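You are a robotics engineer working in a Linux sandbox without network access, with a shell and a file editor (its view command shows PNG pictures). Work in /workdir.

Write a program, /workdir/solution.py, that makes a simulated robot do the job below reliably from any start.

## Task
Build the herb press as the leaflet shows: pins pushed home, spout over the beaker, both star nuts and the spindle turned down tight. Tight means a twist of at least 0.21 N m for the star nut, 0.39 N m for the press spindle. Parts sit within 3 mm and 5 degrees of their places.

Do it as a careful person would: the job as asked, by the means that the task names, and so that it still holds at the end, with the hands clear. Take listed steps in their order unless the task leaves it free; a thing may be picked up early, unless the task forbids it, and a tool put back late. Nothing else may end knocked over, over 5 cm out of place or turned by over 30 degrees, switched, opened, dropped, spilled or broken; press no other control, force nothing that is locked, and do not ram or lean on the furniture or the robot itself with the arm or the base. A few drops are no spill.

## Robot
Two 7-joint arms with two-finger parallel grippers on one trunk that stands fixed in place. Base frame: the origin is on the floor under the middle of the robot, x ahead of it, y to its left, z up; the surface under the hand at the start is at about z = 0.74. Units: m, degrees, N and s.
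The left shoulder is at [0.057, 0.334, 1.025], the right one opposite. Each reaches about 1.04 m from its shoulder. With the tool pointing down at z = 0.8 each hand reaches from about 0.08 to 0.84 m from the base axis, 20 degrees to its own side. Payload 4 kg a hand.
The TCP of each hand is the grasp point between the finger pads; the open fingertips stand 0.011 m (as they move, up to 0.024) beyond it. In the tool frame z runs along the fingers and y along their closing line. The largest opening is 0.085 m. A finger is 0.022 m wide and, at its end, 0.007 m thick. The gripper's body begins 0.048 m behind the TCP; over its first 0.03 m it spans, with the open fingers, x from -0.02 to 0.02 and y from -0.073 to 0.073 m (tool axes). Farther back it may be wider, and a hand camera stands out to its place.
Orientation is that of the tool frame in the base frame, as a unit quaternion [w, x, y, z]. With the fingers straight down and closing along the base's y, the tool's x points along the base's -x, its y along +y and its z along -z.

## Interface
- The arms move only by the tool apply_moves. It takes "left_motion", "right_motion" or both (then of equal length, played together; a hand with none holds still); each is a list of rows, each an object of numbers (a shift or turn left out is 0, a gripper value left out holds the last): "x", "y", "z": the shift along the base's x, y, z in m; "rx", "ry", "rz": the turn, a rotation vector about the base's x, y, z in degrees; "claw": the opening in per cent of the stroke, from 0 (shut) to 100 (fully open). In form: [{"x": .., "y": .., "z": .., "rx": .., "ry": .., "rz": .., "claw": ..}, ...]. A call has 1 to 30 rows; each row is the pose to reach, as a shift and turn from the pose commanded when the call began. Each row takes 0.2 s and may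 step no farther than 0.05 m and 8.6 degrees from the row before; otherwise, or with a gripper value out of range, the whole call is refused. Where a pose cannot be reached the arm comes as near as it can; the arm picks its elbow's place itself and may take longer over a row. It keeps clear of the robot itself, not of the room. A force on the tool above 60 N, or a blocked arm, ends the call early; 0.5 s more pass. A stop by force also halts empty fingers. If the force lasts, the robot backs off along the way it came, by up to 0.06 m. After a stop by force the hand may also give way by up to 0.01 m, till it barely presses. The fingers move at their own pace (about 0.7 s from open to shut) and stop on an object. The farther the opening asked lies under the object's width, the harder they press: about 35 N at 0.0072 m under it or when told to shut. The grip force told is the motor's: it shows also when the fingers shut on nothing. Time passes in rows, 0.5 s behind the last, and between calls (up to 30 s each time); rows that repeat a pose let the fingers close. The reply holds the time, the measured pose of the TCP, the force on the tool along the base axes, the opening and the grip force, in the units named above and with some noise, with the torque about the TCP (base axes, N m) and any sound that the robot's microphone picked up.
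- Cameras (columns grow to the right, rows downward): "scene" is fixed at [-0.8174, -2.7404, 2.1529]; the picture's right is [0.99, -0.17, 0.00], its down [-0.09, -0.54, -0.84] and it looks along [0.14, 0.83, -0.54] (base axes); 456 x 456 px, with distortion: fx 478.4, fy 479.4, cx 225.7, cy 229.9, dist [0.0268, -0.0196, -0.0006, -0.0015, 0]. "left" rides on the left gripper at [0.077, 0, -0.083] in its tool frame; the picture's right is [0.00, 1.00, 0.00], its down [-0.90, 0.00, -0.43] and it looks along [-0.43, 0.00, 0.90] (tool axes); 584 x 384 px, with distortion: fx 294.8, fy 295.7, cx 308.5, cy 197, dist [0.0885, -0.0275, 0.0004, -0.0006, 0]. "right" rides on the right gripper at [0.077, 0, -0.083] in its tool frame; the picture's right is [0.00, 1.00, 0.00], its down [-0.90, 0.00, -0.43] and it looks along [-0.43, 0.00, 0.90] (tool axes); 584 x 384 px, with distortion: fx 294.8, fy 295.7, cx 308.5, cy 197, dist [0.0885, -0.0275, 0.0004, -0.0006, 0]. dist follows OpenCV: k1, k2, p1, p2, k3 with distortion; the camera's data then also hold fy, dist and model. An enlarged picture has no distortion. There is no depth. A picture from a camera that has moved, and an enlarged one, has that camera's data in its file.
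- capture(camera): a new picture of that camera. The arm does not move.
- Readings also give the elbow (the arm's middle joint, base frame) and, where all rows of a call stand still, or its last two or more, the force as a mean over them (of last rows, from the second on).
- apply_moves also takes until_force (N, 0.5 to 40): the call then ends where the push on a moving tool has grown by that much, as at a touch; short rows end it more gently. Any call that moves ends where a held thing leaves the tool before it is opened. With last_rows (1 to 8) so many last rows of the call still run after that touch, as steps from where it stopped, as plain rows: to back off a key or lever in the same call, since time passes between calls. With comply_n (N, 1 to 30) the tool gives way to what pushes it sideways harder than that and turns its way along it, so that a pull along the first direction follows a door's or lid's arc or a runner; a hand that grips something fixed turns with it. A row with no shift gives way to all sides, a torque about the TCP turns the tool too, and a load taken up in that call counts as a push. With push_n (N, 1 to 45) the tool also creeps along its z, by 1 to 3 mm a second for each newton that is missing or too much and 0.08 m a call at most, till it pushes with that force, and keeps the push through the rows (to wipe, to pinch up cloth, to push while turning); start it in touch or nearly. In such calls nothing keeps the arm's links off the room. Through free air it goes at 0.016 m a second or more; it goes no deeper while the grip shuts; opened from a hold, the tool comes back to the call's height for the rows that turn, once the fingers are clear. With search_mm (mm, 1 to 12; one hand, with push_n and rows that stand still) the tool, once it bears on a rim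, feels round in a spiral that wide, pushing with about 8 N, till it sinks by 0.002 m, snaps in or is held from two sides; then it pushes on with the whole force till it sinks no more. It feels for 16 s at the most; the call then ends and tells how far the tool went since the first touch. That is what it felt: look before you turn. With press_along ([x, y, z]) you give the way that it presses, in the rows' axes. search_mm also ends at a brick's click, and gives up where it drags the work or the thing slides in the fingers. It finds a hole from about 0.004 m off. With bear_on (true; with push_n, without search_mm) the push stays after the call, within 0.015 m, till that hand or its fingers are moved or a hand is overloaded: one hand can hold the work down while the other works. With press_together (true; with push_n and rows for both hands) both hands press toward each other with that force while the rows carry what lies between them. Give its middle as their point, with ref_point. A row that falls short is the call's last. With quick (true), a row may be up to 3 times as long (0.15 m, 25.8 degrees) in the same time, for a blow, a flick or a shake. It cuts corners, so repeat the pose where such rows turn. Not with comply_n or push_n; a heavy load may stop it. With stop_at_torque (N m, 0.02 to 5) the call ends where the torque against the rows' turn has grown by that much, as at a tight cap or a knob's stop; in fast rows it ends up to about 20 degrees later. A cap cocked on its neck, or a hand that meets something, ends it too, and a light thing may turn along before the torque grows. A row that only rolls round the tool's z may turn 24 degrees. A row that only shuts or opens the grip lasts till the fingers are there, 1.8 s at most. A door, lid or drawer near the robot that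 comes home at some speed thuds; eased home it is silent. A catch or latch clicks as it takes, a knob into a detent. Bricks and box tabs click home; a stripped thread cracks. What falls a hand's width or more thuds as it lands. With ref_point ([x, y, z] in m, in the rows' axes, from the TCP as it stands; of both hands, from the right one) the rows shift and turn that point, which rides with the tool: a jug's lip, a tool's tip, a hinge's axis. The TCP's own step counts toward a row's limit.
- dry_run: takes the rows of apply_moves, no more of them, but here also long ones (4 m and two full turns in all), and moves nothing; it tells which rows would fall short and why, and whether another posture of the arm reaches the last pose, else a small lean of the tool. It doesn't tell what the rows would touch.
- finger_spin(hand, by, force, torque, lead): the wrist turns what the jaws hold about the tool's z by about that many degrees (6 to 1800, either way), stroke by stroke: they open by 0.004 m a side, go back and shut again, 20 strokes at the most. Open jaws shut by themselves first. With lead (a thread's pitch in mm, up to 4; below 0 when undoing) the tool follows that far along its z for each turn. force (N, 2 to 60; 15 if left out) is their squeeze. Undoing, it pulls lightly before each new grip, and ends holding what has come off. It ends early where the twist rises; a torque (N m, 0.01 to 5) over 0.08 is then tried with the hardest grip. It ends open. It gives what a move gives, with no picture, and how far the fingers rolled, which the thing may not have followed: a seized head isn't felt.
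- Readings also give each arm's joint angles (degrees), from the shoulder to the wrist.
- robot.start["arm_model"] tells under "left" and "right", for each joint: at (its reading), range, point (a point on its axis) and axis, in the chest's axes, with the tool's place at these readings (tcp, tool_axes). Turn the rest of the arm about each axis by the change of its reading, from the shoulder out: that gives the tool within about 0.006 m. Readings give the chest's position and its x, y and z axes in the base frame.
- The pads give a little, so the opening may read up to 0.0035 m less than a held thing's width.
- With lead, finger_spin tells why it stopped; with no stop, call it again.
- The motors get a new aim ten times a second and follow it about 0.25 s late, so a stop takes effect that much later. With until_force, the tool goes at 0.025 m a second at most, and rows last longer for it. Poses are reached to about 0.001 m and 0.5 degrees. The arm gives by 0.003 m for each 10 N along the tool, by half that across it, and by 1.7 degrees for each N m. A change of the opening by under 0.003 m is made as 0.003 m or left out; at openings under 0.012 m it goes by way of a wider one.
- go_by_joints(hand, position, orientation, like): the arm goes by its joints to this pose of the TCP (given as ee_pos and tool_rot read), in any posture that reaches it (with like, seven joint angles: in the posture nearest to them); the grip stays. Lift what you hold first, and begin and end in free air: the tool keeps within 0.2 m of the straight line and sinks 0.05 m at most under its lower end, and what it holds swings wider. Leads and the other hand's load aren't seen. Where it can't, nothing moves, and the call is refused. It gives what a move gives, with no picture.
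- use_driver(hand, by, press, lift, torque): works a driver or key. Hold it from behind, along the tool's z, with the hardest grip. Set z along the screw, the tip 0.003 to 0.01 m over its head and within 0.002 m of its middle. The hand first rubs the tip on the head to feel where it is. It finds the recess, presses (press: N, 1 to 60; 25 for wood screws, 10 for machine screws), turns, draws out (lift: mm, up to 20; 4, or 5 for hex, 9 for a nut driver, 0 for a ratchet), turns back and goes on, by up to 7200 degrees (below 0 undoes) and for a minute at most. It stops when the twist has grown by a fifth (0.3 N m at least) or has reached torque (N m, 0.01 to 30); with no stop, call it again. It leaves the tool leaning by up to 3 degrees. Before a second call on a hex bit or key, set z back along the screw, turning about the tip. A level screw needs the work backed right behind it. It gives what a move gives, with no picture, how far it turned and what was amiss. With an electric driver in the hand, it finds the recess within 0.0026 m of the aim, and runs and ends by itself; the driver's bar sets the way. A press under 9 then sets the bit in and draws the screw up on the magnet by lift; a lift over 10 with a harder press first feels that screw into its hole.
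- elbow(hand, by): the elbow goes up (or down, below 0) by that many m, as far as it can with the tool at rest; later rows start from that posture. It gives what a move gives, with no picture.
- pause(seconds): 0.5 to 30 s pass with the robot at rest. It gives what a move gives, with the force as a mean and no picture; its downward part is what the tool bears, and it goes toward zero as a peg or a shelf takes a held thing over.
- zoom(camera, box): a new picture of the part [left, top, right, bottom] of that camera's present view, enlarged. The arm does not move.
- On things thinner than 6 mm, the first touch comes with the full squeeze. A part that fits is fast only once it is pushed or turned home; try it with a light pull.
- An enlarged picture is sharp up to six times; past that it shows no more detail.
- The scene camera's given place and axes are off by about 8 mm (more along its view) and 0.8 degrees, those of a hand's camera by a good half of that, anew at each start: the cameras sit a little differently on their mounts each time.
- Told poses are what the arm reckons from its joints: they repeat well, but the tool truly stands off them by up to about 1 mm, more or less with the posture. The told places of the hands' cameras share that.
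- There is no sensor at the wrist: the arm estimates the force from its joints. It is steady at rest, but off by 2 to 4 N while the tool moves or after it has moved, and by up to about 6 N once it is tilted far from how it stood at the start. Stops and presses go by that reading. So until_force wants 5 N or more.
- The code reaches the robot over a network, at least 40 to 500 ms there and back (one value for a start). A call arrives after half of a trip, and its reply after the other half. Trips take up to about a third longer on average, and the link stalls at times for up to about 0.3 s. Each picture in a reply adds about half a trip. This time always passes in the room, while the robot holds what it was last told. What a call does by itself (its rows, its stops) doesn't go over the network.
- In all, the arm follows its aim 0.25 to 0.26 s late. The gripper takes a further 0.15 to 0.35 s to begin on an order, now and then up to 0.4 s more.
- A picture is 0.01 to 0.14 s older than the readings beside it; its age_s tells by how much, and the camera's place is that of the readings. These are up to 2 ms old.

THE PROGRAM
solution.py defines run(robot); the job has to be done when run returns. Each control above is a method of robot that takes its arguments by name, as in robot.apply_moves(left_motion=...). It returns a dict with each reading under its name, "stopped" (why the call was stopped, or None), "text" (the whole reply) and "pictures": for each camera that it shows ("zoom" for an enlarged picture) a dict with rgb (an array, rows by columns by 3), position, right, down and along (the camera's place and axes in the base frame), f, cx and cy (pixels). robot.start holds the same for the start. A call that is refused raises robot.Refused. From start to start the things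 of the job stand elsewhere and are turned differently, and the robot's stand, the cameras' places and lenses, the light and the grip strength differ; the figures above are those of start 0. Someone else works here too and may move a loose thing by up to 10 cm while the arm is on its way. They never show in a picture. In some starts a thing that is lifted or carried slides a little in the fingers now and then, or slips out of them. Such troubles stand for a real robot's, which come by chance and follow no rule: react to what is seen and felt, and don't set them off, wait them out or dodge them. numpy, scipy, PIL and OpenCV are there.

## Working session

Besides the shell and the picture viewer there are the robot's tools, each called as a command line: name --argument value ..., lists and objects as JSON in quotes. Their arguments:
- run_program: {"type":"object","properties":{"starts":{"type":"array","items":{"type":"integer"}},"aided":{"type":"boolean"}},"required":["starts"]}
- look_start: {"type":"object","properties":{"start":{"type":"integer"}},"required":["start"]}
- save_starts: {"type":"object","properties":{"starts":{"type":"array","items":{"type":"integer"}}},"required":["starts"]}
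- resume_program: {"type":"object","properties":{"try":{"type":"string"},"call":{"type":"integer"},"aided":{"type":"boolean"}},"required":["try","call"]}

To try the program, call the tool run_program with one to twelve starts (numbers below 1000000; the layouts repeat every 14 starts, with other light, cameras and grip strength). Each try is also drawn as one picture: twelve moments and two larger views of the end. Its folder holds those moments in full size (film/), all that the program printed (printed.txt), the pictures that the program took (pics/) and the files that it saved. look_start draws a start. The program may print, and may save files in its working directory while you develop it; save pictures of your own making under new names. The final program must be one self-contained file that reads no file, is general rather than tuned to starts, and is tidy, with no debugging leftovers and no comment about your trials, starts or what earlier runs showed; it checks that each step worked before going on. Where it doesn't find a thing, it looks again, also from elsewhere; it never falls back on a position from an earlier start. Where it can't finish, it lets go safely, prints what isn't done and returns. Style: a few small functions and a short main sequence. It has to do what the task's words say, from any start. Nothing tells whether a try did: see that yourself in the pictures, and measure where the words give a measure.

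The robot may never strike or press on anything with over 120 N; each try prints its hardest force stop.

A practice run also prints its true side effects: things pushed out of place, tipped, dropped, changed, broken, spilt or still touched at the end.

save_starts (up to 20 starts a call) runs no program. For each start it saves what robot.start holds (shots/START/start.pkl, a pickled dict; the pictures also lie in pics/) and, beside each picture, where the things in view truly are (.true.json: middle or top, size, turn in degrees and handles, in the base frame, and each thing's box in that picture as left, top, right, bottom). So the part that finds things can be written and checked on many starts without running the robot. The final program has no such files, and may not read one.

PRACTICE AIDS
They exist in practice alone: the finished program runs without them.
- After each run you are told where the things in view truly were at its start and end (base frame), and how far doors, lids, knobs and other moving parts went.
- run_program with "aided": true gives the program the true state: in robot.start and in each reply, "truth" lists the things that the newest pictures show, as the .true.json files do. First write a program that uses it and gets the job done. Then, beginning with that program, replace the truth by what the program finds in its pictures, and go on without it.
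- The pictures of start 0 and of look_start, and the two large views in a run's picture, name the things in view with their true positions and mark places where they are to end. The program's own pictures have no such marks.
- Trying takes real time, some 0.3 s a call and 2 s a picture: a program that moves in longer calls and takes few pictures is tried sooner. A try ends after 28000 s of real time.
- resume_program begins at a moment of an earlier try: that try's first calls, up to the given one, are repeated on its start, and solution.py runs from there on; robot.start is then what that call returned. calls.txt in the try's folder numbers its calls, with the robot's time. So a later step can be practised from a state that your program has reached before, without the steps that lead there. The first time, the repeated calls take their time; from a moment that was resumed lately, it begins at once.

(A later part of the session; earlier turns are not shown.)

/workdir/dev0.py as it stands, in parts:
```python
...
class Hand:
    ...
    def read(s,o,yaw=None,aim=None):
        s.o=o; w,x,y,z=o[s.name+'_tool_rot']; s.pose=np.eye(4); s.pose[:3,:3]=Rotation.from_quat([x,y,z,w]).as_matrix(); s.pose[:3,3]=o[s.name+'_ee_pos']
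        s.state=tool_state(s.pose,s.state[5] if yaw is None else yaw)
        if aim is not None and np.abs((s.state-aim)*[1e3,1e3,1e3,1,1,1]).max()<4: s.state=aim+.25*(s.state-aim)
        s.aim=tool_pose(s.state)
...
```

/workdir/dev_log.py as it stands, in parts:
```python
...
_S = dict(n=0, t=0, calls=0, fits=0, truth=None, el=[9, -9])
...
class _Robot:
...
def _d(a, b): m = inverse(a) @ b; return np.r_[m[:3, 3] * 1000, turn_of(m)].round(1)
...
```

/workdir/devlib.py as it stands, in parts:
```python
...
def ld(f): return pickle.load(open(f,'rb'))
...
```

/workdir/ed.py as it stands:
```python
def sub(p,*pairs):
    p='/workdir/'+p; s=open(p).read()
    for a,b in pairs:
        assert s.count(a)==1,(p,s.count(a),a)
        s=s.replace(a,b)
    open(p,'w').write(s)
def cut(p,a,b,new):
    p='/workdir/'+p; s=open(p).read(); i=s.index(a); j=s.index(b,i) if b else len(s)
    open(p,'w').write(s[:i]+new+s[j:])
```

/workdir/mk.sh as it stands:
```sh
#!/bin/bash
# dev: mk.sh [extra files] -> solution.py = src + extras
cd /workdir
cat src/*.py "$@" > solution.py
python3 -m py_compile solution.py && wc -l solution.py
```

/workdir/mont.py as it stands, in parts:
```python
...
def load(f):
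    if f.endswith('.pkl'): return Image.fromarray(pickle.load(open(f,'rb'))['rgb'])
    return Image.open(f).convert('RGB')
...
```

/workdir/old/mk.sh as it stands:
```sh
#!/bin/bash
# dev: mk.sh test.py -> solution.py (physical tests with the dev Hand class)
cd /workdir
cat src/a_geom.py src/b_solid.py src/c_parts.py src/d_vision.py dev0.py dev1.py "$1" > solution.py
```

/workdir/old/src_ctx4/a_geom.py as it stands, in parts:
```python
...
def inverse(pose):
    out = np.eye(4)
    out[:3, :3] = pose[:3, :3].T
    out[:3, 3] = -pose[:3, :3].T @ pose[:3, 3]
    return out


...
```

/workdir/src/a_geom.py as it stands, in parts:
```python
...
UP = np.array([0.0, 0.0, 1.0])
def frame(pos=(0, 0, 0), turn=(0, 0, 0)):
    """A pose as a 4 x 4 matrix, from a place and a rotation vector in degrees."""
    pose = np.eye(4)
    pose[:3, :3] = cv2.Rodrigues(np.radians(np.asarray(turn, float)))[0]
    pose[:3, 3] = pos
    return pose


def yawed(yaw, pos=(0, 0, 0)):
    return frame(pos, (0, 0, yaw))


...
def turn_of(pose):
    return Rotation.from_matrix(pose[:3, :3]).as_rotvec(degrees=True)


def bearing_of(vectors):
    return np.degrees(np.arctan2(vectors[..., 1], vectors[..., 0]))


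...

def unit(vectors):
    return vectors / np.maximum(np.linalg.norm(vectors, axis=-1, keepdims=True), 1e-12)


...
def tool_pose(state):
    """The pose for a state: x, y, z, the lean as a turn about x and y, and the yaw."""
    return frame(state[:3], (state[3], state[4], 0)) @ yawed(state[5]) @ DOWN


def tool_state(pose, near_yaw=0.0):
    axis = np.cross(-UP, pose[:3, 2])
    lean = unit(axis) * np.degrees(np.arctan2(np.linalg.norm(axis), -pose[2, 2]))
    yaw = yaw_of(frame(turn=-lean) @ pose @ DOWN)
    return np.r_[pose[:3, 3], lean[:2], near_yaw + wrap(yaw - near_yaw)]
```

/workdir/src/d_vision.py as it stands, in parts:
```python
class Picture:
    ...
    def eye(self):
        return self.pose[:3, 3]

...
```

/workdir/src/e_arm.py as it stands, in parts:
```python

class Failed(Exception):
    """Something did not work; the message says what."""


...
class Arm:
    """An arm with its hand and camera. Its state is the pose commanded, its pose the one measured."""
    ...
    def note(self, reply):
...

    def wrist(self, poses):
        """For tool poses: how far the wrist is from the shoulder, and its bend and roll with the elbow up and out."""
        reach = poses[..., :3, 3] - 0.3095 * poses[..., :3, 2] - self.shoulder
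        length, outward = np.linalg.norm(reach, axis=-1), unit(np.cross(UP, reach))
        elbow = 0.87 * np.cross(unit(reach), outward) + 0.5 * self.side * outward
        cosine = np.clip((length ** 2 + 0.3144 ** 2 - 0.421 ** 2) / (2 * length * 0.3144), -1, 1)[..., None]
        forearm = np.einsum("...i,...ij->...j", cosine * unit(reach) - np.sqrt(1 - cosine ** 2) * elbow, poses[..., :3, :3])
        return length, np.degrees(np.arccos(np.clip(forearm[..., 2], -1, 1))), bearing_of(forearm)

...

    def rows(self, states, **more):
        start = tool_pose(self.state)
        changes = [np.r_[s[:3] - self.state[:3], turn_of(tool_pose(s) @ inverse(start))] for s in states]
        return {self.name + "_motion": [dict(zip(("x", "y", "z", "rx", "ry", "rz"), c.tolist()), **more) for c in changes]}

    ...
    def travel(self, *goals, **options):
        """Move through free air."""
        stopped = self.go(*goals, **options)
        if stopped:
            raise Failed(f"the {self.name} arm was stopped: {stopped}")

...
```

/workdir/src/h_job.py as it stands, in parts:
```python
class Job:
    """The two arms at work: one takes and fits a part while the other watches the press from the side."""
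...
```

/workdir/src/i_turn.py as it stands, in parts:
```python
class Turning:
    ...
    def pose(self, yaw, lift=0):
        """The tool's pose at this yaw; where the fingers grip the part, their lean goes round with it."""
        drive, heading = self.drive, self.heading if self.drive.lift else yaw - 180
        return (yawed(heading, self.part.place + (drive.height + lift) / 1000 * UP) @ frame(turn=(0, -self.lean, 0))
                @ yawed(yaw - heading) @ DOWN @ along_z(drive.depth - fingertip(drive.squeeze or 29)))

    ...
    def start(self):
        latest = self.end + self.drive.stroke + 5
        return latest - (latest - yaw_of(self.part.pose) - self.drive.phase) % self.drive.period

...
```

```bash
cd /workdir && cat devlib.py lg.sh; cat /tmp/p1.py; ls runs | tail -20; ls runs/024_start1 | head -20; nproc
```

```text
import pickle,glob,sys,time,re
from PIL import Image
for f in sorted(glob.glob('/workdir/src/*.py')): exec(compile(open(f).read(),f,'exec'))
from types import SimpleNamespace as NS
np.set_printoptions(precision=4,suppress=True,linewidth=170)
def overlay(pic,things,scale=1,others=()):
    im=cv2.resize(pic.rgb,None,fx=scale,fy=scale,interpolation=cv2.INTER_CUBIC)
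    for t in things:
        o=Outline(t,pic,[x for x in (*things,*others) if x is not t])
        for u,v in ((o.pixels()+.5)*scale-.5): cv2.circle(im,(int(round(u*16)),int(round(v*16))),10,(255,0,255),-1,cv2.LINE_AA,4)
    return im
def sheet(ims,out,cols=3):
    h=max(i.shape[0] for i in ims);w=max(i.shape[1] for i in ims)
    o=np.zeros((h*((len(ims)+cols-1)//cols),w*cols,3),np.uint8)
    for k,i in enumerate(ims): o[h*(k//cols):h*(k//cols)+i.shape[0],w*(k%cols):w*(k%cols)+i.shape[1]]=i
    Image.fromarray(o).save(out)
def ld(f): return pickle.load(open(f,'rb'))
def pic(f):
    d=ld(f); p=Picture(d,NS(pose=d['tool'],mount=d['mount'],name=d['hand']),[Thing('hand',P,gripper(w)) for P,w in d['screens']]); p.truth=d.get('truth'); p.d=d; return p
def pics(run): return [pic(f) for f in sorted(glob.glob(f'/workdir/runs/{run}/p[0-9]*.pkl'))]
KIND={'steel upright':'upright','locking pin':'pin','small beaker':'beaker','juice pan':'pan','perforated basket':'basket','pressure plate':'plate','press crossbar':'crossbar','star nut':'nut','press spindle':'spindle','drilled rest':'rest','herb press base':'base','pin cradle':'cradle','leaflet':'leaflet'}
def true_pose(t):
    k=KIND[t['name']]; x,y,z=t['centre']; P=yawed(t['yaw']+90,(x,y,TABLE))
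    if k=='base': return P@frame((.0325,0,0))
    if k=='pan': return P@frame((.0165,0,0))
    if k=='upright': return P@frame((0,0,.008))
    if k=='pin': return P@frame((-.006,0,.0173),(0,-90,0))
    if k=='spindle' and t['tilt']>45: return P@frame((0,0,.0105),(0,-85,0))@frame((0,0,-.0445))
    return P
def truths(ts):
    out=[]
    for t in ts:
        k=KIND[t['name']]; P=true_pose(t)
        if not any(o.kind==k and np.linalg.norm(o.place-P[:3,3])<.02 for o in out): out.append(Thing(k,P))
    return out
def loadfit(run,n):
    f=ld(f'/workdir/runs/{run}/f{n:03d}.pkl'); P=[pic(f'/workdir/runs/{run}/p{k:03d}.pkl') for k,_,_ in f['pics']]
    return f,P
def showfit(run,n,scale=1):
    f,P=loadfit(run,n); T=[Thing(k,p) for k,p in f['after']]; O=[Thing(k,p) for k,p in f['others']]
    for p,(_,b,a) in zip(P,f['pics']): p.pose=a
    return [overlay(p,T,scale,O) for p in P]
def refit(run,n,**kw):
    f,P=loadfit(run,n); T=[Thing(k,p) for k,p in f['before']]; O=[Thing(k,p) for k,p in f['others']]
    for p,(_,b,a) in zip(P,f['pics']): p.pose=b
    plays=[]
    for spread,members in f['plays']:
        pl=Play([],[0]*6); pl.spread=spread; pl.axes={(T if w=='t' else P)[i]:ax for (w,i),ax in members}; plays.append(pl)
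    return T,P,plays,O,f
def shapefit(kind,make,x0,cases,rounds=4,prior=1.0,reach=.001,show=True):
    """cases: list of (T,P,plays,O); joint Gauss-Newton over the shape's parameters and all plays"""
    x=np.array(x0,float)
    def put(x):
        S=make(*x)
        for T,*_ in cases:
            for t in T:
                if t.kind==kind: t.solids=S; t.body=[s for s in S if not s.mark]
    for r in range(rounds):
        put(x); N=np.eye(len(x))/prior**2; b=(np.array(x0)-x)/prior**2; sh=[]
        for T,P,plays,O in cases:
            s=fit(T,P,plays,O,[reach]*len(T)) ; A=[];R=[];W=[]
            for t in T:
                if t.kind==kind: sh.append(s[T.index(t)])
                for p in P:
                    oth=[o for o in (*T,*O) if o is not t]; o=Outline(t,p,oth)
                    if not len(o.points): continue
                    o.match(0); J=np.zeros((len(o.points),len(x)))
                    if t.kind==kind:
                        for k in range(len(x)):
                            o2=Outline(Thing(kind,t.pose,make(*(x+1e-3*np.eye(len(x))[k]))),p,oth)
                            if len(o2.points)==len(o.points): J[:,k]=((o2.pixels()-o.pixels())*o.normals).sum(1)/1e-3
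                    places=apply(t.pose,o.points); local=apply(inverse(p.pose),places)
                    pull=np.c_[o.normals,-(o.normals*local[:,:2]).sum(1)/local[:,2]]; pull=(pull*p.f/local[:,2:])@p.pose[:3,:3].T
                    A.append(np.hstack([J]+[q.lever(t,places,pull)-q.lever(p,places,pull) for q in plays])); R.append(o.misses()); W.append(o.weight/(1+(o.misses()/1.5)**2)**2/2.25)
            A,R,W=np.vstack(A),np.hstack(R),np.hstack(W); H=(A.T*W)@A; g=(A.T*W)@R; n=len(x); C=inverse(H[n:,n:]+np.eye(len(H)-n))
            N+=H[:n,:n]-H[:n,n:]@C@H[n:,:n]; b+=g[:n]-H[:n,n:]@C@g[n:]
        x=x+np.linalg.solve(N,b)
        if show: print(x.round(2),np.round(sh,2))
    put(x); return x
#!/bin/bash
# lg.sh RUNPREFIX [pattern]: troubles in the logs
for d in runs/$1*/; do echo "== $d"; grep -E "${2:-Trouble|JOINTS|search|SOUND|TEXT|REFUSED|stop \{\}|insert False|wring|TIGHT|END}" $d/printed.txt | sed -e 's/; the commanded pose.*//' | cut -c1-${3:-150} | awk '{k=$0; sub(/^\[[^]]*\]/,"",k); if (seen[k]++<1) print}'; done
exec(open('/workdir/devlib.py').read())
import json
class FR:
    def __init__(s,st): s.start=st
def scene(s):
    ts=[t for f in glob.glob(f'/workdir/shots/{s}/pics/*.true.json') for t in json.load(open(f))['things']]
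    T=truths(ts); B=[t for t in T if t.kind=='base'][0]
    ups=[t for t in T if t.kind=='upright']
    if len(ups)==1: T.append(Thing('upright',ups[0].pose@frame((0,-.055 if (inverse([t for t in T if t.kind=='rest'][0].pose)@ups[0].pose)[1,3]>.05 else .055,0))))
    if not any(t.kind=='leaflet' for t in T): T.append(Thing('leaflet',B.pose@frame((.33,0,0))))
    return T,B,[Arm(FR(ld(f'/workdir/shots/{s}/start.pkl')),n,sd) for n,sd in (('left',1),('right',-1))]
if __name__=='__main__':
  T,B,arms=scene(0); a=arms[0]
  for q in [] and ([.5,.33,1,0,0,180],[.5,.33,1,0,0,270],[.5,.33,1,0,0,20],[0.4461,0.3338,1.0422,-23.4923,-8.5505,290]): print(a.wrist(tool_pose(np.array(q))),a.state_for(tool_pose(np.array(q))))
  for s in [int(x) for x in sys.argv[1:] if x!='-v']:
    T,B,arms=scene(s); built=[]; print('layout',s,B.place[:2],[t.place[:2] for t in T if t.kind=='leaflet'])
    for a in arms: a.middle=B.place[1]
    for st in STEPS:
        t0=time.time(); c=[t for t in T if t.kind==st.kind and t not in built]
        if not c: print('  missing',st.kind); continue
        plans=[choose(arms,part,[B.pose@st.seat@along_z(st.thread)@yawed(y) for y in st.spins],st.entry-st.thread,T) for part in c]; plan=min(filter(None,plans),default=None); part=plan.part if plan else c[0]; t1=time.time()
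        if plan:
            a=plan.arm; q0,q1=a.state_for(part.pose@plan.grasp),a.state_for(plan.target@plan.grasp)
            a.state=a.state_for(along_z(45 if st.kind=='upright' else 25)@part.pose@plan.grasp); oth=[t for t in T if t is not part]
            try: w=route(a,a.state,a.state_for(plan.target@along_z(st.entry-st.thread)@plan.grasp),plan.grip.width,oth,apply(inverse(plan.grasp),Thing(part.kind,np.eye(4)).skin())); r='via z %.2f pulls %.2f %.2f'%(w[0][2],np.linalg.norm(w[0][:2]-a.state[:2]),np.linalg.norm(w[1][:2]-w[2][:2]))
            except TypeError as e: r='NO ROUTE'
            if 'NO' in r or np.abs(np.r_[q0[3:5],q1[3:5]]).max()>(0 if st.kind in 'pin' else 26 if st.kind!='spindle' else 99) or '-v' in sys.argv: print('  %-8s %-5s w%d'%(st.kind,a.name,plan.grip.width),q0[3:].round(),q1[3:].round(),np.array([a.wrist(part.pose@plan.grasp),a.wrist(plan.target@plan.grasp)]).round(2).ravel(),r,'%.1f+%.1fs'%(t1-t0,time.time()-t1))
        else: print('  %-8s NONE %.1fs'%(st.kind,t1-t0),part.place,yaw_of(part.pose@frame(turn=(0,0,90)))-90)
        part.pose=B.pose@st.seat; built.append(part)
009_start0
010_start0
011_start0
012_start0
013_start0
014_start0
015_start0
016_start0
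017_start0
018_start0
019_start0
020_start0
021_start18
021_start25
022_start18
023_start0
024_start0
024_start1
024_start3
024_start5
calls.txt
f016.pkl
f017.pkl
f018.pkl
f019.pkl
f021.pkl
f023.pkl
f025.pkl
f026.pkl
f027.pkl
f028.pkl
f030.pkl
f032.pkl
f034.pkl
f035.pkl
f036.pkl
f037.pkl
f039.pkl
f041.pkl
f043.pkl
2
```

```bash
cd /workdir && python3 -c "
import pickle,numpy as np
for s in (0,11):
    st=pickle.load(open(f'shots/{s}/start.pkl','rb'))
    print([k for k in st])
    for h in ('left','right'):
        m=st['arm_model'][h]
        print(h, {k:v for k,v in m.items() if k!='joints'} if isinstance(m,dict) else m)
        for j in m.get('joints',[]): print('  ',j)
    print(st['chest position'] if 'chest position' in st else '', st.get('chest axes'))
"; head -c 1500 runs/024_start1/calls.txt; ls runs/024_start1 | grep -v '^[fp][0-9]'
```

```text
['stopped', 'text', 'time', 'left_ee_pos', 'left_tool_rot', 'left_force', 'left_moment', 'left_gripper_width', 'left_finger_force', 'left_joint angles', 'left_elbow', 'right_ee_pos', 'right_tool_rot', 'right_force', 'right_moment', 'right_gripper_width', 'right_finger_force', 'right_joint angles', 'right_elbow', 'chest position', 'chest axes', 'pictures', 'arm_model']
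left {'at': [-36.32, 30.09, -60.18, 84.38, 26.15, 80.55, 155.26], 'range': [[-175.0, 175.0], [-126.0, 126.0], [-175.0, 175.0], [2.0, 145.0], [-175.0, 175.0], [-117.0, 117.0], [-175.0, 175.0]], 'point': [[0.06, 0.33, -0.1284], [0.0568, 0.3343, 0.0], [0.138, 0.4019, 0.182], [0.221, 0.459, 0.3668], [0.4058, 0.3676, 0.3356], [0.5006, 0.3237, 0.3182], [0.5007, 0.3234, 0.1508]], 'axis': [[0.0, 0.0, -1.0], [-0.5924, 0.8057, 0.0], [0.4039, 0.297, 0.8653], [0.3102, 0.8453, -0.4349], [0.896, -0.4129, -0.1634], [0.4185, 0.9082, -0.0001], [0.0007, -0.0004, -1.0]], 'slides': [False, False, False, False, False, False, False], 'tcp': [0.5008, 0.3234, 0.0087], 'tool_axes': [[-1.0, 0.0, -0.0007], [0.0, 1.0, -0.0004], [0.0007, -0.0004, -1.0]]}
right {'at': [9.77, 22.9, -31.23, 80.4, 11.8, 79.98, 138.98], 'range': [[-175.0, 175.0], [-126.0, 126.0], [-175.0, 175.0], [2.0, 145.0], [-175.0, 175.0], [-117.0, 117.0], [-175.0, 175.0]], 'point': [[0.06, -0.33, -0.1284], [0.0609, -0.3353, 0.0], [0.1427, -0.3277, 0.1938], [0.2194, -0.3089, 0.3889], [0.3703, -0.1693, 0.3538], [0.4488, -0.1007, 0.3353], [0.4486, -0.1006, 0.1679]], 'axis': [[0.0, 0.0, 1.0], [-0.1697, 0.9855, 0.0], [-0.3835, -0.066, -0.9212], [-0.6158, 0.7616, 0.2017], [-0.7426, -0.6466, 0.1744], [-0.6566, 0.7542, 0.0003], [0.0005, 0.0001, 1.0]], 'slides': [False, False, False, False, False, False, False], 'tcp': [0.4485, -0.1006, 0.0258], 'tool_axes': [[-1.0, -0.0004, 0.0005], [-0.0004, 1.0, -0.0001], [-0.0005, -0.0001, -1.0]]}
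[-0.0001, 0.0, 1.0248] [[1.0, 0.0004, 0.0], [-0.0004, 1.0, 0.0], [0.0, 0.0, 1.0]]
['stopped', 'text', 'time', 'left_ee_pos', 'left_tool_rot', 'left_force', 'left_moment', 'left_gripper_width', 'left_finger_force', 'left_joint angles', 'left_elbow', 'right_ee_pos', 'right_tool_rot', 'right_force', 'right_moment', 'right_gripper_width', 'right_finger_force', 'right_joint angles', 'right_elbow', 'chest position', 'chest axes', 'pictures', 'arm_model']
left {'at': [16.45, 22.1, -22.09, 79.07, 8.26, 80.4, 141.57], 'range': [[-175.0, 175.0], [-126.0, 126.0], [-175.0, 175.0], [2.0, 145.0], [-175.0, 175.0], [-117.0, 117.0], [-175.0, 175.0]], 'point': [[0.06, 0.33, -0.1284], [0.0615, 0.3352, 0.0], [0.1392, 0.3189, 0.1949], [0.2113, 0.2914, 0.3908], [0.3685, 0.1586, 0.3569], [0.4502, 0.0936, 0.3393], [0.4502, 0.0934, 0.1719]], 'axis': [[0.0, 0.0, -1.0], [0.2831, 0.9591, 0.0], [0.3608, -0.1065, 0.9265], [0.5965, 0.79, -0.1415], [0.7724, -0.613, -0.1665], [0.6217, 0.7833, 0.0002], [0.0003, 0.0, -1.0]], 'slides': [False, False, False, False, False, False, False], 'tcp': [0.4502, 0.0934, 0.0298], 'tool_axes': [[-1.0, 0.0002, -0.0003], [0.0002, 1.0, 0.0], [0.0003, 0.0, -1.0]]}
right {'at': [28.79, 25.57, 51.38, 88.08, -20.31, 76.04, -155.27], 'range': [[-175.0, 175.0], [-126.0, 126.0], [-175.0, 175.0], [2.0, 145.0], [-175.0, 175.0], [-117.0, 117.0], [-175.0, 175.0]], 'point': [[0.06, -0.33, -0.1284], [0.0626, -0.3347, 0.0], [0.1452, -0.2966, 0.1898], [0.2269, -0.2472, 0.3774], [0.4127, -0.3262, 0.3254], [0.5062, -0.3691, 0.3001], [0.5066, -0.3691, 0.1327]], 'axis': [[0.0, 0.0, 1.0], [-0.4816, 0.8764, 0.0], [-0.3783, -0.2079, -0.902], [0.317, 0.8865, -0.3372], [-0.8819, 0.4063, 0.239], [0.4183, 0.9083, -0.0003], [-0.002, 0.0012, 1.0]], 'slides': [False, False, False, False, False, False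, False], 'tcp': [0.5069, -0.3693, -0.0094], 'tool_axes': [[-1.0, 0.0001, -0.002], [0.0001, 1.0, -0.0012], [0.002, -0.0012, -1.0]]}
[-0.0, 0.0, 1.0248] [[1.0, 0.0, 0.0], [0.0, 1.0, 0.0], [0.0, 0.0, 1.0]]
1 4.6 s apply_moves
2 6.4 s apply_moves
3 9.0 s go_by_joints
4 13.6 s apply_moves
5 15.2 s apply_moves
6 17.2 s go_by_joints
7 19.6 s apply_moves
8 20.7 s pause
9 20.8 s zoom
10 23.1 s apply_moves
11 24.1 s pause
12 24.2 s zoom
13 26.5 s apply_moves
14 27.6 s pause
15 27.6 s zoom
16 29.9 s apply_moves
17 31.0 s pause
18 31.1 s zoom
19 34.2 s apply_moves
20 35.3 s pause
21 35.4 s zoom
22 38.0 s apply_moves
23 39.1 s pause
24 39.2 s zoom
25 42.2 s apply_moves
26 43.3 s pause
27 43.4 s zoom
28 46.3 s apply_moves
29 47.4 s pause
30 47.5 s zoom
31 53.2 s apply_moves
32 54.2 s pause
33 54.3 s zoom
34 58.2 s apply_moves
35 59.3 s pause
36 59.4 s zoom
37 60.8 s apply_moves
38 61.8 s pause
39 61.9 s zoom
40 65.4 s apply_moves
41 66.5 s pause
42 66.5 s zoom
43 69.4 s apply_moves
44 75.4 s apply_moves
45 76.2 s apply_moves
46 77.3 s pause
47 77.4 s zoom
48 81.2 s apply_moves
49 82.3 s pause
50 82.4 s zoom
51 83.8 s apply_moves
52 84.9 s pause
53 85.0 s zoom
54 88.5 s apply_moves
55 89.5 s pause
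56 89.6 s zoom
57 93.3 s apply_moves
58 124.8 s apply_moves
59 129.0 s apply_moves
60 129.8 s apply_moves
61 133.5 s go_by_joints
62 134.3 s apply_moves
63 138.2 s apply_moves
64 139.0 s apply_moves
65 140.1 s pause
66 140.2 s zoom
67 143.1 s apply_moves
68 144.2 s pause
69 144.2 s zoom
70 146.5 s apply_moves
71 148.3 s apply_moves
72 149.4 s pause
73 149.5 s zoom
74 152.2 s apply_moves
75 153.5 s apply_moves
76 158.2 s apply_moves
77 159.6 s apply_moves
78 161.6 s apply_moves
79 162.7 s pause
80calls.txt
film
film.png
pics
printed.txt
solution.py
```

```bash
cd /workdir && grep -E "PLAN|JOINTS|Trouble|REFUSED|END|stop \{\}" runs/024_start5/printed.txt | cut -c1-200 | head -50; python3 -c "
import pickle,numpy as np
for s in range(14):
    st=pickle.load(open(f'shots/{s}/start.pkl','rb'))
    print(s, st['left_joint angles'], st['right_joint angles'], st['left_ee_pos'], st['right_ee_pos'], st['chest position'])
"
```

```text
[c57 t105 p15] PLAN upright left w 8 [689.3  266.78] [ -4. -11. 160.] [  0. -12. 180.] cost 7.8 cpu 4.5
[c96 t198 p24] PLAN upright left w 20 [709.37 317.73] [ -4. -11. 160.] [  0. -12. 180.] cost 8.3 cpu 0.6
[c131 t252 p33] PLAN pin right w 18 [ 511.33 -356.04] [   2.  -10. -168.] [ -15.  -10. -179.] cost 7.1 cpu 3.7
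[c171 t339 p42] PLAN pin right w 18 [ 498.83 -301.26] [  -0.    0. -167.] [  30.   -0. -180.] cost 6.2 cpu 1.4
[c207 t396 p51] PLAN beaker right w 42.8 [ 389.4  -149.31] [  -0.    0. -128.] [  -0.   -0. -225.] cost 3.4 cpu 5.3
[c246 t457 p62] PLAN pan right w 4 [ 651.03 -306.54] [  -0.    0. -162.] [  0.  -0. -60.] cost 5.3 cpu 6.3
[c290 t532 p75] PLAN basket right w 75.6 [ 749.1  -478.13] [  -3.  -12. -196.] [   8.   -9. -135.] cost 5.9 cpu 2.0
[c324 t592 p84] PLAN plate right w 24 [ 390.7  -300.79] [   0.    0. -209.] [  -0.   -0. -225.] cost 4.8 cpu 4.5
Trouble: the plate is not where it was.
[c367 t670 p94] PLAN plate right w 24 [ 392.46 -366.09] [  -0.    0. -159.] [ -0.  -0. -60.] cost 4.7 cpu 4.4
[c405 t741 p103] PLAN crossbar left w 34 [508.03 200.55] [ -0.   0. 246.] [ 0. -0. 90.] cost 4.7 cpu 0.5
[c444 t814 p112] PLAN nut left w 28.8 [410.18 258.37] [-6. 10. 33.] [ -6. -10. 150.] cost 4.5 cpu 6.8
[c653 t1243 p125] PLAN nut right w 28.8 [414.47 -68.3 ] [ 0. -0.  9.] [  -0.    0. -195.] cost 4.2 cpu 3.2
[c864 t1679 p138] PLAN spindle left w 16 [651.93 318.15] [-38. -40. 316.] [-14. -53. -15.] cost 22.0 cpu 2.7
[c872 t1698 p138] stop {} stopped in row 4 (left hand): the arm was blocked (upper arm on something outside); the commanded pose is now the measured one
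Trouble: the left arm was stopped: stopped in row 4 (left hand): the arm was blocked (upper arm on something outside); the commanded pose is now the measured one.
[c908 t1761 p146] PLAN spindle left w 16 [651.97 317.67] [-38. -40. 317.] [-14. -53. -15.] cost 22.1 cpu 2.5
[c929 t1819 p149] JOINTS left [-102.4, -105.1, -37.8, 122.1, -120.8, 103.3, 175.2]
[c930 t1820 p149] JOINTS left [-114.9, -113.1, -16.7, 118.9, -129.4, 117.4, 175.1]
Trouble: the left arm does not reach.
[c931 t1822 p149] JOINTS left [-115.0, -113.1, -16.9, 119.2, -129.4, 117.5, 175.4]
[c931 t1822 p149] END elbows [-0.067, 0.67] cpu 133
0 [-36.3, 30.1, -60.2, 84.4, 26.2, 80.6, 155.3] [9.8, 22.9, -31.2, 80.4, 11.8, 80.0, 139.0] [0.5006, 0.3236, 1.0335] [0.4488, -0.1003, 1.0505] [-0.0001, 0.0, 1.0248]
1 [-11.1, 20.8, -28.6, 92.7, 10.4, 69.2, 160.4] [-13.5, 28.5, -48.6, 78.0, 21.2, 82.7, 145.8] [0.4773, 0.2594, 0.9992] [0.5043, -0.2026, 1.0498] [-0.0002, -0.0, 1.0248]
2 [-38.0, 19.9, -76.4, 88.6, 19.3, 86.7, 141.3] [-9.3, 18.4, -47.2, 82.3, 13.5, 85.1, 142.5] [0.4024, 0.2214, 1.0971] [0.4301, -0.1618, 1.0908] [-0.0001, 0.0, 1.0249]
3 [22.9, 28.0, -19.5, 81.0, 9.5, 72.5, 136.8] [-37.0, 33.0, -76.3, 86.0, 32.1, 86.0, 140.7] [0.4572, 0.0491, 0.9946] [0.4722, -0.2693, 1.053] [-0.0001, -0.0, 1.0247]
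4 [-10.5, 27.8, -40.3, 85.4, 18.3, 73.6, 148.2] [-18.0, 15.6, -50.5, 89.0, 12.0, 81.0, 146.7] [0.5016, 0.208, 1.0025] [0.4168, -0.1939, 1.0745] [0.0, -0.0001, 1.0247]
5 [6.3, 19.9, -31.3, 81.8, 10.4, 81.2, 142.3] [-27.8, 29.7, -63.6, 83.7, 26.6, 82.8, 143.9] [0.4418, 0.1267, 1.0647] [0.4853, -0.2437, 1.0478] [-0.0001, 0.0002, 1.0246]
6 [15.1, 21.3, -24.2, 73.4, 8.6, 87.0, 141.8] [-44.7, 31.6, -82.6, 85.1, 31.4, 90.3, 143.3] [0.4492, 0.0977, 1.0929] [0.4554, -0.2979, 1.0821] [-0.0001, -0.0, 1.0249]
7 [-3.9, 16.7, -38.3, 83.0, 10.3, 83.9, 145.6] [-29.9, 33.2, -68.2, 87.1, 31.0, 80.7, 139.8] [0.4305, 0.1628, 1.0872] [0.485, -0.2454, 1.0231] [0.0, -0.0, 1.0248]
8 [19.3, 34.6, -20.0, 51.3, 11.3, 95.7, 145.1] [-52.1, 35.2, -91.1, 90.3, 35.2, 90.5, 141.0] [0.5385, 0.0735, 1.0952] [0.4369, -0.3226, 1.0687] [-0.0, 0.0003, 1.0249]
9 [-3.1, 32.9, -41.4, 77.7, 21.6, 77.3, 141.6] [-30.9, 39.5, -62.0, 80.0, 34.6, 80.7, 149.2] [0.5211, 0.1534, 1.0043] [0.5458, -0.3081, 0.997] [-0.0002, 0.0001, 1.0248]
10 [-1.9, 33.6, -42.2, 75.2, 22.3, 79.4, 140.6] [-39.7, 32.7, -78.2, 86.7, 32.0, 86.4, 141.4] [0.5238, 0.1441, 1.0129] [0.4667, -0.2794, 1.0569] [-0.0, 0.0001, 1.0248]
11 [16.4, 22.1, -22.1, 79.1, 8.3, 80.4, 141.6] [28.8, 25.6, 51.4, 88.1, -20.3, 76.0, -155.3] [0.4502, 0.0932, 1.0545] [0.5069, -0.3691, 1.0156] [-0.0, 0.0, 1.0248]
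12 [-4.6, 30.0, -39.4, 78.0, 18.8, 78.6, 145.3] [-37.8, 35.3, -75.1, 93.0, 34.7, 79.0, 138.3] [0.5147, 0.1721, 1.0217] [0.4695, -0.2741, 1.0055] [-0.0001, 0.0001, 1.0249]
13 [-37.0, 35.2, -76.3, 90.2, 34.5, 81.9, 138.1] [-6.0, 19.1, -43.3, 85.3, 13.1, 80.7, 142.1] [0.472, 0.2691, 1.0222] [0.433, -0.155, 1.0655] [0.0, 0.0, 1.0251]
```

```bash
cd /workdir && mkdir -p old/src_ctx5 && cp src/*.py old/src_ctx5/ && python3 - <<'EOF'
from ed import *
cut('src/e_arm.py','    def wrist(self, poses):','    def rows(self','''    def posture(self, poses):
        """For tool poses: the seven joint angles with the elbow up and a little out, and the place of the elbow."""
        reach = poses[..., :3, 3] - HAND * poses[..., :3, 2] - self.shoulder
        length, outward = np.linalg.norm(reach, axis=-1, keepdims=True), unit(np.cross(UP, reach))
        along = np.clip((length ** 2 + UPPER_ARM ** 2 - FOREARM ** 2) / (2 * length), -UPPER_ARM, UPPER_ARM)
        swing = np.radians(np.interp(length, (0.3, 0.5), (45, 25)))
        aside = np.cos(swing) * np.cross(unit(reach), outward) + np.sin(swing) * self.side * outward
        elbow = along * unit(reach) + np.sqrt(UPPER_ARM ** 2 - along ** 2) * aside
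        links = unit(np.array([0 * reach + UP, elbow, reach - elbow, poses[..., :3, 2]]))
        hinges = np.array([0 * reach + [0, 1, 0], *unit(np.cross(links[:-1], links[1:])), -poses[..., :3, 1]])
        joints = np.zeros((7, *reach.shape[:-1]))
        joints[::2] = self.side * np.arctan2(dot(np.cross(hinges[:-1], hinges[1:]), links), dot(hinges[:-1], hinges[1:]))
        joints[1::2] = np.arccos(np.clip(dot(links[:-1], links[1:]), -1, 1))
        joints[0] *= -1
        return np.degrees(joints), self.shoulder + elbow

    def strain(self, poses, slack=0):
        """How hard tool poses are for the arm; infinite where they are out of reach."""
        (_, _, _, fold, twist, bend, roll), elbow = self.posture(poses)
        across = self.side * (self.middle - poses[..., 1, 3] + 0.15 * poses[..., 1, 2])
        excess = np.array([(fold - 110) / 32, (70 - fold) / 47, (np.abs(twist) - 60) / 55, (40 - bend) / 22, (bend - 90) / 18,
                           (np.abs(roll) - 110) / 55, (across - 0.05) / 0.1, (np.abs(elbow[..., 1]) - 0.54) / 0.06])
        return np.where(excess.max(axis=0) < 1 + slack, 2 * (np.maximum(excess, 0) ** 2).sum(axis=0), np.inf)

    def state_for(self, pose):
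        """The state of a pose, with the yaw that the wrist rolls to."""
        joints, elbow = self.posture(pose)
        heading = bearing_of(pose[:3, 3] - elbow)
        return tool_state(pose, heading + self.side * (180 - joints[4] - joints[6]))

''')
sub('src/e_arm.py',('''

class Failed''','''

UPPER_ARM, FOREARM, HAND = 0.421, 0.3144, 0.3095


class Failed'''))
sub('src/a_geom.py',('''def unit(vectors):''','''def dot(vectors, others):
    return (vectors * others).sum(axis=-1)


def unit(vectors):'''))
EOF
cat > /tmp/k1.py <<'EOF'
exec(open('/workdir/devlib.py').read())
class FR:
    def __init__(s,st): s.start=st
def fk(side,q):
    T=frame((.06,.33*side,1.025))
    for i,(a,l) in enumerate(zip(q,(0,.421,0,.3144,0,.3095,0))):
        T=T@(frame(turn=(0,0,a*side*(-1 if i==0 else 1))) if i%2==0 else frame(turn=(0,a,0)))@frame((0,0,l))
    return T@yawed(180)
if __name__=='__main__':
  for s in (0,2,11):
    st=ld(f'/workdir/shots/{s}/start.pkl')
    for n,sd in (('left',1),('right',-1)):
        a=Arm(FR(st),n,sd); q=st[n+'_joint angles']; m=inverse(a.pose)@fk(sd,q); j,e=a.posture(a.pose); m2=inverse(a.pose)@fk(sd,j)
        print(n,(m[:3,3]*1000).round(1),turn_of(m).round(1),'|',j.round(),q,np.abs(m2-np.eye(4)).max().round(5),a.state_for(a.pose)[5].round(),a.state[5].round(),a.strain(a.pose))
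  # yaw consistency along random smooth paths
  rng=np.random.default_rng(0); worst=0
  a=Arm(FR(st),'left',1); a.middle=0
  errs=[]
  for k in range(4000):
    q=np.r_[rng.uniform(.35,.85),rng.uniform(-.1,.55),rng.uniform(.76,1.05),rng.uniform(-65,65,2),rng.uniform(0,360)]
    if np.hypot(*q[3:5])>67 or not np.isfinite(a.strain(tool_pose(q))): continue
    j,e=a.posture(tool_pose(q)); s=a.state_for(tool_pose(q)); errs.append(s[5]-(bearing_of(q[:3]-e)+180-j[4]-j[6]))
  print(len(errs),np.percentile(errs,[0,1,50,99,100]))
EOF
python3 /tmp/k1.py
```

```text
left [-11.1   1.5   5.2] [-0.   0.   0.1] | [-34.  26. -53.  86.  20.  79. 160.] [-36.3, 30.1, -60.2, 84.4, 26.2, 80.6, 155.3] 0.0 0.0 0.0 1.634053869584203
right [-5.8  1.3  2.1] [ 0.  0. -0.] | [ -2.  26. -51.  81.  20.  82. 131.] [9.8, 22.9, -31.2, 80.4, 11.8, 80.0, 139.0] 0.0 0.0 0.0 0.292010262079713
left [-15.4   0.2   3.7] [0.1 0.  0. ] | [-41.  17. -78.  90.  17.  86. 143.] [-38.0, 19.9, -76.4, 88.6, 19.3, 86.7, 141.3] 0.0 -0.0 0.0 0.6988591786060572
right [-9.5  1.1  2.7] [ 0.  -0.  -0.1] | [-18.  21. -62.  83.  18.  87. 137.] [-9.3, 18.4, -47.2, 82.3, 13.5, 85.1, 142.5] 0.0 -0.0 0.0 0.4781497254259402
left [-4.7 -0.2  1.5] [-0. -0.  0.] | [  0.  26. -50.  80.  20.  83. 131.] [16.4, 22.1, -22.1, 79.1, 8.3, 80.4, 141.6] 0.0 0.0 0.0 0.28258763276010784
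right [ 9.7 -1.7 -4.3] [-0.   0.   0.1] | [-38.  27. -51.  87.  21.  76. 165.] [28.8, 25.6, 51.4, 88.1, -20.3, 76.0, -155.3] 0.0 -0.0 -360.0 inf
1449 [-175.1023  -87.1004   26.29     84.5591  156.281 ]
```

```bash
cd /workdir && python3 - <<'EOF'
from ed import *
sub('src/e_arm.py',('''        joints, elbow = self.posture(pose)
        heading = bearing_of(pose[:3, 3] - elbow)
        return tool_state(pose, heading + self.side * (180 - joints[4] - joints[6]))
''','''        joints = self.posture(pose)[0]
        return tool_state(pose, bearing_of(pose[:3, 3] - self.shoulder) + self.side * (170 - joints[4] - joints[6]))
'''))
sub('/tmp/k1.py',('bearing_of(q[:3]-e)+180','bearing_of(q[:3]-a.shoulder)+170'))
EOF
python3 /tmp/k1.py | tail -1; cat t/$(ls t | tail -1) | head -30; ls t
```

```text
1449 [-175.1023  -87.1004   26.29     84.5591  156.281 ]
def run(robot):
    L,R=Hand(robot,'left'),Hand(robot,'right'); L.read(robot.start,0)
    print([k for k in robot.start], robot.start['stopped'])
    rel(L,(0,0,0,0,0,100)); grip(L,0); rep(L,'grip')
    for i in range(16):
        L.go(L.state+[0,0,0,0,0,-4],L.state+[0,0,0,0,0,-4],L.state+[0,0,0,0,0,-4]); rep(L,'turn')
        if i%4==3: o=robot.capture(camera='left'); print(truth(o,'nut')[0],truth(o,'base'),truth(o,'crossbar'))
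1.py
10.py
11.py
12.py
13.py
2.py
20.py
21.py
3.py
4.py
5.py
6.py
7.py
8.py
9.pyTraceback (most recent call last):
  File "<stdin>", line 8, in <module>
  File "/workdir/ed.py", line 2, in sub
    p='/workdir/'+p; s=open(p).read()
                       ~~~~^^^
FileNotFoundError: [Errno 2] No such file or directory: '/workdir//tmp/k1.py'
```

```bash
cd /workdir && sed -i 's/bearing_of(q\[:3\]-e)+180/bearing_of(q[:3]-a.shoulder)+170/' /tmp/k1.py && python3 /tmp/k1.py | tail -1
cat > t/30.py <<'EOF'


def _probe(robot):
    job = Job(robot); L, R = job.arms
    def rep(a, tag):
        o = _S['last']; j, e = a.posture(a.pose)
        print('%-10s t%.1f' % (tag, o['time']), np.array(o[a.name + '_joint angles']).round(), 'model', j.round(), 'elbow off', ((np.array(o[a.name + '_elbow']) - e) * 1000).round(), 'miss', _d(tool_pose(a.state), a.pose), o['stopped'])
    def reset(a):
        x, y, z, w = Rotation.from_matrix(tool_pose(a.state)[:3, :3]).as_quat().tolist()
        o = robot.go_by_joints(hand=a.name, position=a.state[:3].tolist(), orientation=[w, x, y, z], like=a.posture(tool_pose(a.state))[0].tolist())
        a.note(o); rep(a, ' reset'); a.state = tool_state(a.pose, a.state[5]); return o
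    R.travel(np.array([.45, -.42, 1.1, 0, 0, 0]))
    o = reset(L); print(o['text'][:400])
    for q in ([.5, .3, 1.05, 0, 0, 60], [.5, .3, 1.05, 0, 0, 120], [.5, .3, 1.05, 0, 0, 180], [.5, .3, 1.05, 0, 0, 240], [.5, .3, 1.05, 0, 0, 300], [.5, .3, 1.05, 0, 0, 180],
              [.6, .05, 1.05, 0, 0, 180], [.6, .05, 1.05, 45, 0, 180], [.6, .05, 1.05, 0, 0, 180], [.6, .05, 1.05, -45, 0, 180], [.6, .05, 1.05, 0, -40, 180], [.38, .3, 1.0, 0, 0, 180], [.38, .3, 1.0, 0, -20, 180]):
        L.travel(np.array(q, float), step=0.03); rep(L, str(q[1:2] + q[3:])); reset(L)
    L.travel(np.array([.55, .2, 1.05, 0, 0, 180.]), step=0.03); reset(L)
    for by in (0.02, -0.04, 0.3):
        o = robot.elbow(hand='left', by=by); L.note(o); rep(L, 'elbow %.2f' % by); print(o['text'][:200].split('\n')[0])


def run(robot):
    _probe(_Robot(robot))
EOF
./mk.sh dev_log.py t/30.py
```

```text
1449 [-55.7415 -22.312   17.0191  50.1571  68.7322]
1217 solution.py
```

run_program --starts '[0]'

```text
start 0: the program crashed; ended at 41 s after 17 calls; force stops 0; side effects: none; picture: runs/025_start0/film.png
truly, at the start (base frame, m): steel upright middle [0.653, 0.509, 0.838], turned -81.0 degrees; locking pin middle [0.478, -0.28, 0.757], turned -109.0 degrees; steel upright middle [0.662, 0.455, 0.838], turned -81.0 degrees; locking pin middle [0.46, -0.333, 0.757], turned -109.0 degrees; small beaker middle [0.415, -0.012, 0.765], turned 7.0 degrees; juice pan middle [0.591, -0.12, 0.756], turned -95.0 degrees; perforated basket middle [0.611, -0.25, 0.775], turned 106.0 degrees; pressure plate middle [0.438, -0.144, 0.756], turned -110.0 degrees; press crossbar middle [0.374, 0.134, 0.748], turned -102.0 degrees; star nut middle [0.599, 0.266, 0.75], turned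 -150.0 degrees; star nut middle [0.773, 0.265, 0.75], turned 130.0 degrees; press spindle middle [0.502, 0.419, 0.751], turned -108.0 degrees; drilled rest middle [0.666, 0.425, 0.76], turned -81.0 degrees; herb press base middle [0.565, 0.1, 0.774], turned -90.0 degrees; pin cradle middle [0.464, -0.305, 0.749], turned -109.0 degrees
truly, at the end (base frame, m): steel upright middle [0.653, 0.509, 0.838], turned -81.0 degrees; locking pin middle [0.478, -0.28, 0.757], turned -109.0 degrees; steel upright middle [0.662, 0.455, 0.838], turned -81.0 degrees; locking pin middle [0.46, -0.333, 0.757], turned -109.0 degrees; small beaker middle [0.415, -0.012, 0.765], turned 7.0 degrees; juice pan middle [0.591, -0.12, 0.756], turned -95.0 degrees; perforated basket middle [0.611, -0.25, 0.775], turned 106.0 degrees; pressure plate middle [0.438, -0.144, 0.756], turned -110.0 degrees; press crossbar middle [0.374, 0.134, 0.748], turned -102.0 degrees; star nut middle [0.599, 0.266, 0.75], turned -150.0 degrees; star nut middle [0.773, 0.265, 0.75], turned 130.0 degrees; press spindle middle [0.502, 0.419, 0.751], turned -108.0 degrees; herb press base middle [0.565, 0.1, 0.774], turned -90.0 degrees; leaflet middle [0.85, 0.012, 0.873], turned -86.0 degrees; pin cradle middle [0.464, -0.305, 0.749], turned -109.0 degrees
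80] t16.1 [-22.  23. -39.  82.  14.  80. -17.] model [-30.  25. -53.  83.  20.  82. -23.] elbow off [ -8. -23.   7.] miss [-0.1 -0.  -0.5  0.2 -0.1  0.1] None
 reset     t17.8 [-30.  27. -53.  82.  21.  82. -23.] model [-30.  25. -53.  83.  20.  82. -23.] elbow off [ 3.  8. -3.] miss [ 0.  -0.3 -0.1  0.2 -0.1  0.3] None
[0.3, 0, 0, 240] t20.3 [-21.  22. -38.  83.  14.  79. -77.] model [-31.  25. -53.  84.  20.  81. -83.] elbow off [ -8. -26.   8.] miss [-0.4  0.2 -0.1 -0.2  0.2 -0.1] None
 reset     t21.9 [-28.  25. -48.  82.  19.  81. -81.] model [-31.  25. -53.  84.  20.  81. -83.] elbow off [-1. -3.  1.] miss [-0.2  0.1  0.1 -0.1  0.1 -0.1] None
[0.3, 0, 0, 300] t24.4 [ -19.   22.  -34.   82.   12.   79. -134.] model [ -31.   25.  -53.   83.   20.   81. -142.] elbow off [-10. -35.  10.] miss [-0.  -0.1 -0.4  0.1 -0.2  0.2] None
 reset     t26.1 [ -27.   25.  -47.   82.   18.   81. -140.] model [ -31.   25.  -53.   83.   20.   81. -142.] elbow off [-2. -6.  2.] miss [ 0.2  0.   0.4  0.1 -0.2  0. ] None
[0.3, 0, 0, 180] t30.1 [-38.  38. -78.  82.  37.  89. -37.] model [-31.  25. -53.  84.  20.  81. -22.] elbow off [ 41.  75. -47.] miss [ 0.  -0.1 -0.3 -0.2  0.1  0.1] None
 reset     t32.5 [-29.  27. -52.  82.  21.  82. -23.] model [-30.  25. -53.  83.  20.  81. -23.] elbow off [ 2.  7. -4.] miss [-0.  -0.3  0.2  0.3 -0.   0.1] None
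[0.05, 0, 0, 180] t36.0 [ 15.  49. -42.  38.  30.  99. -40.] model [ 17.  46. -31.  40.  22.  98. -37.] elbow off [ 16.  16. -12.] miss [-0.2 -0.2 -0.  -0.3  0.   0.1] None
 reset     t38.6 [ 18.  47. -31.  38.  22.  98. -36.] model [ 18.  46. -31.  39.  22.  98. -37.] elbow off [ 3.  3. -3.] miss [-0.  -0.2 -0.4  0.1  0.  -0. ] None
[c17 t40 p-1] JOINTS left [33.9, 58.5, -6.1, 13.2, 21.6, 117.8, -29.0]
Traceback (most recent call last):
  File "solution.py", line 1217, in run
    _probe(_Robot(robot))
    ~~~~~~^^^^^^^^^^^^^^^
  File "solution.py", line 1210, in _probe
    L.travel(np.array(q, float), step=0.03); rep(L, str(q[1:2] + q[3:])); reset(L)
    ~~~~~~~~^^^^^^^^^^^^^^^^^^^^^^^^^^^^^^^
  File "solution.py", line 535, in travel
    stopped = self.go(*goals, **options)
  File "solution.py", line 526, in go
    raise Failed(f"the {self.name} arm does not reach")
<run_path>.Failed: the left arm does not reach
```

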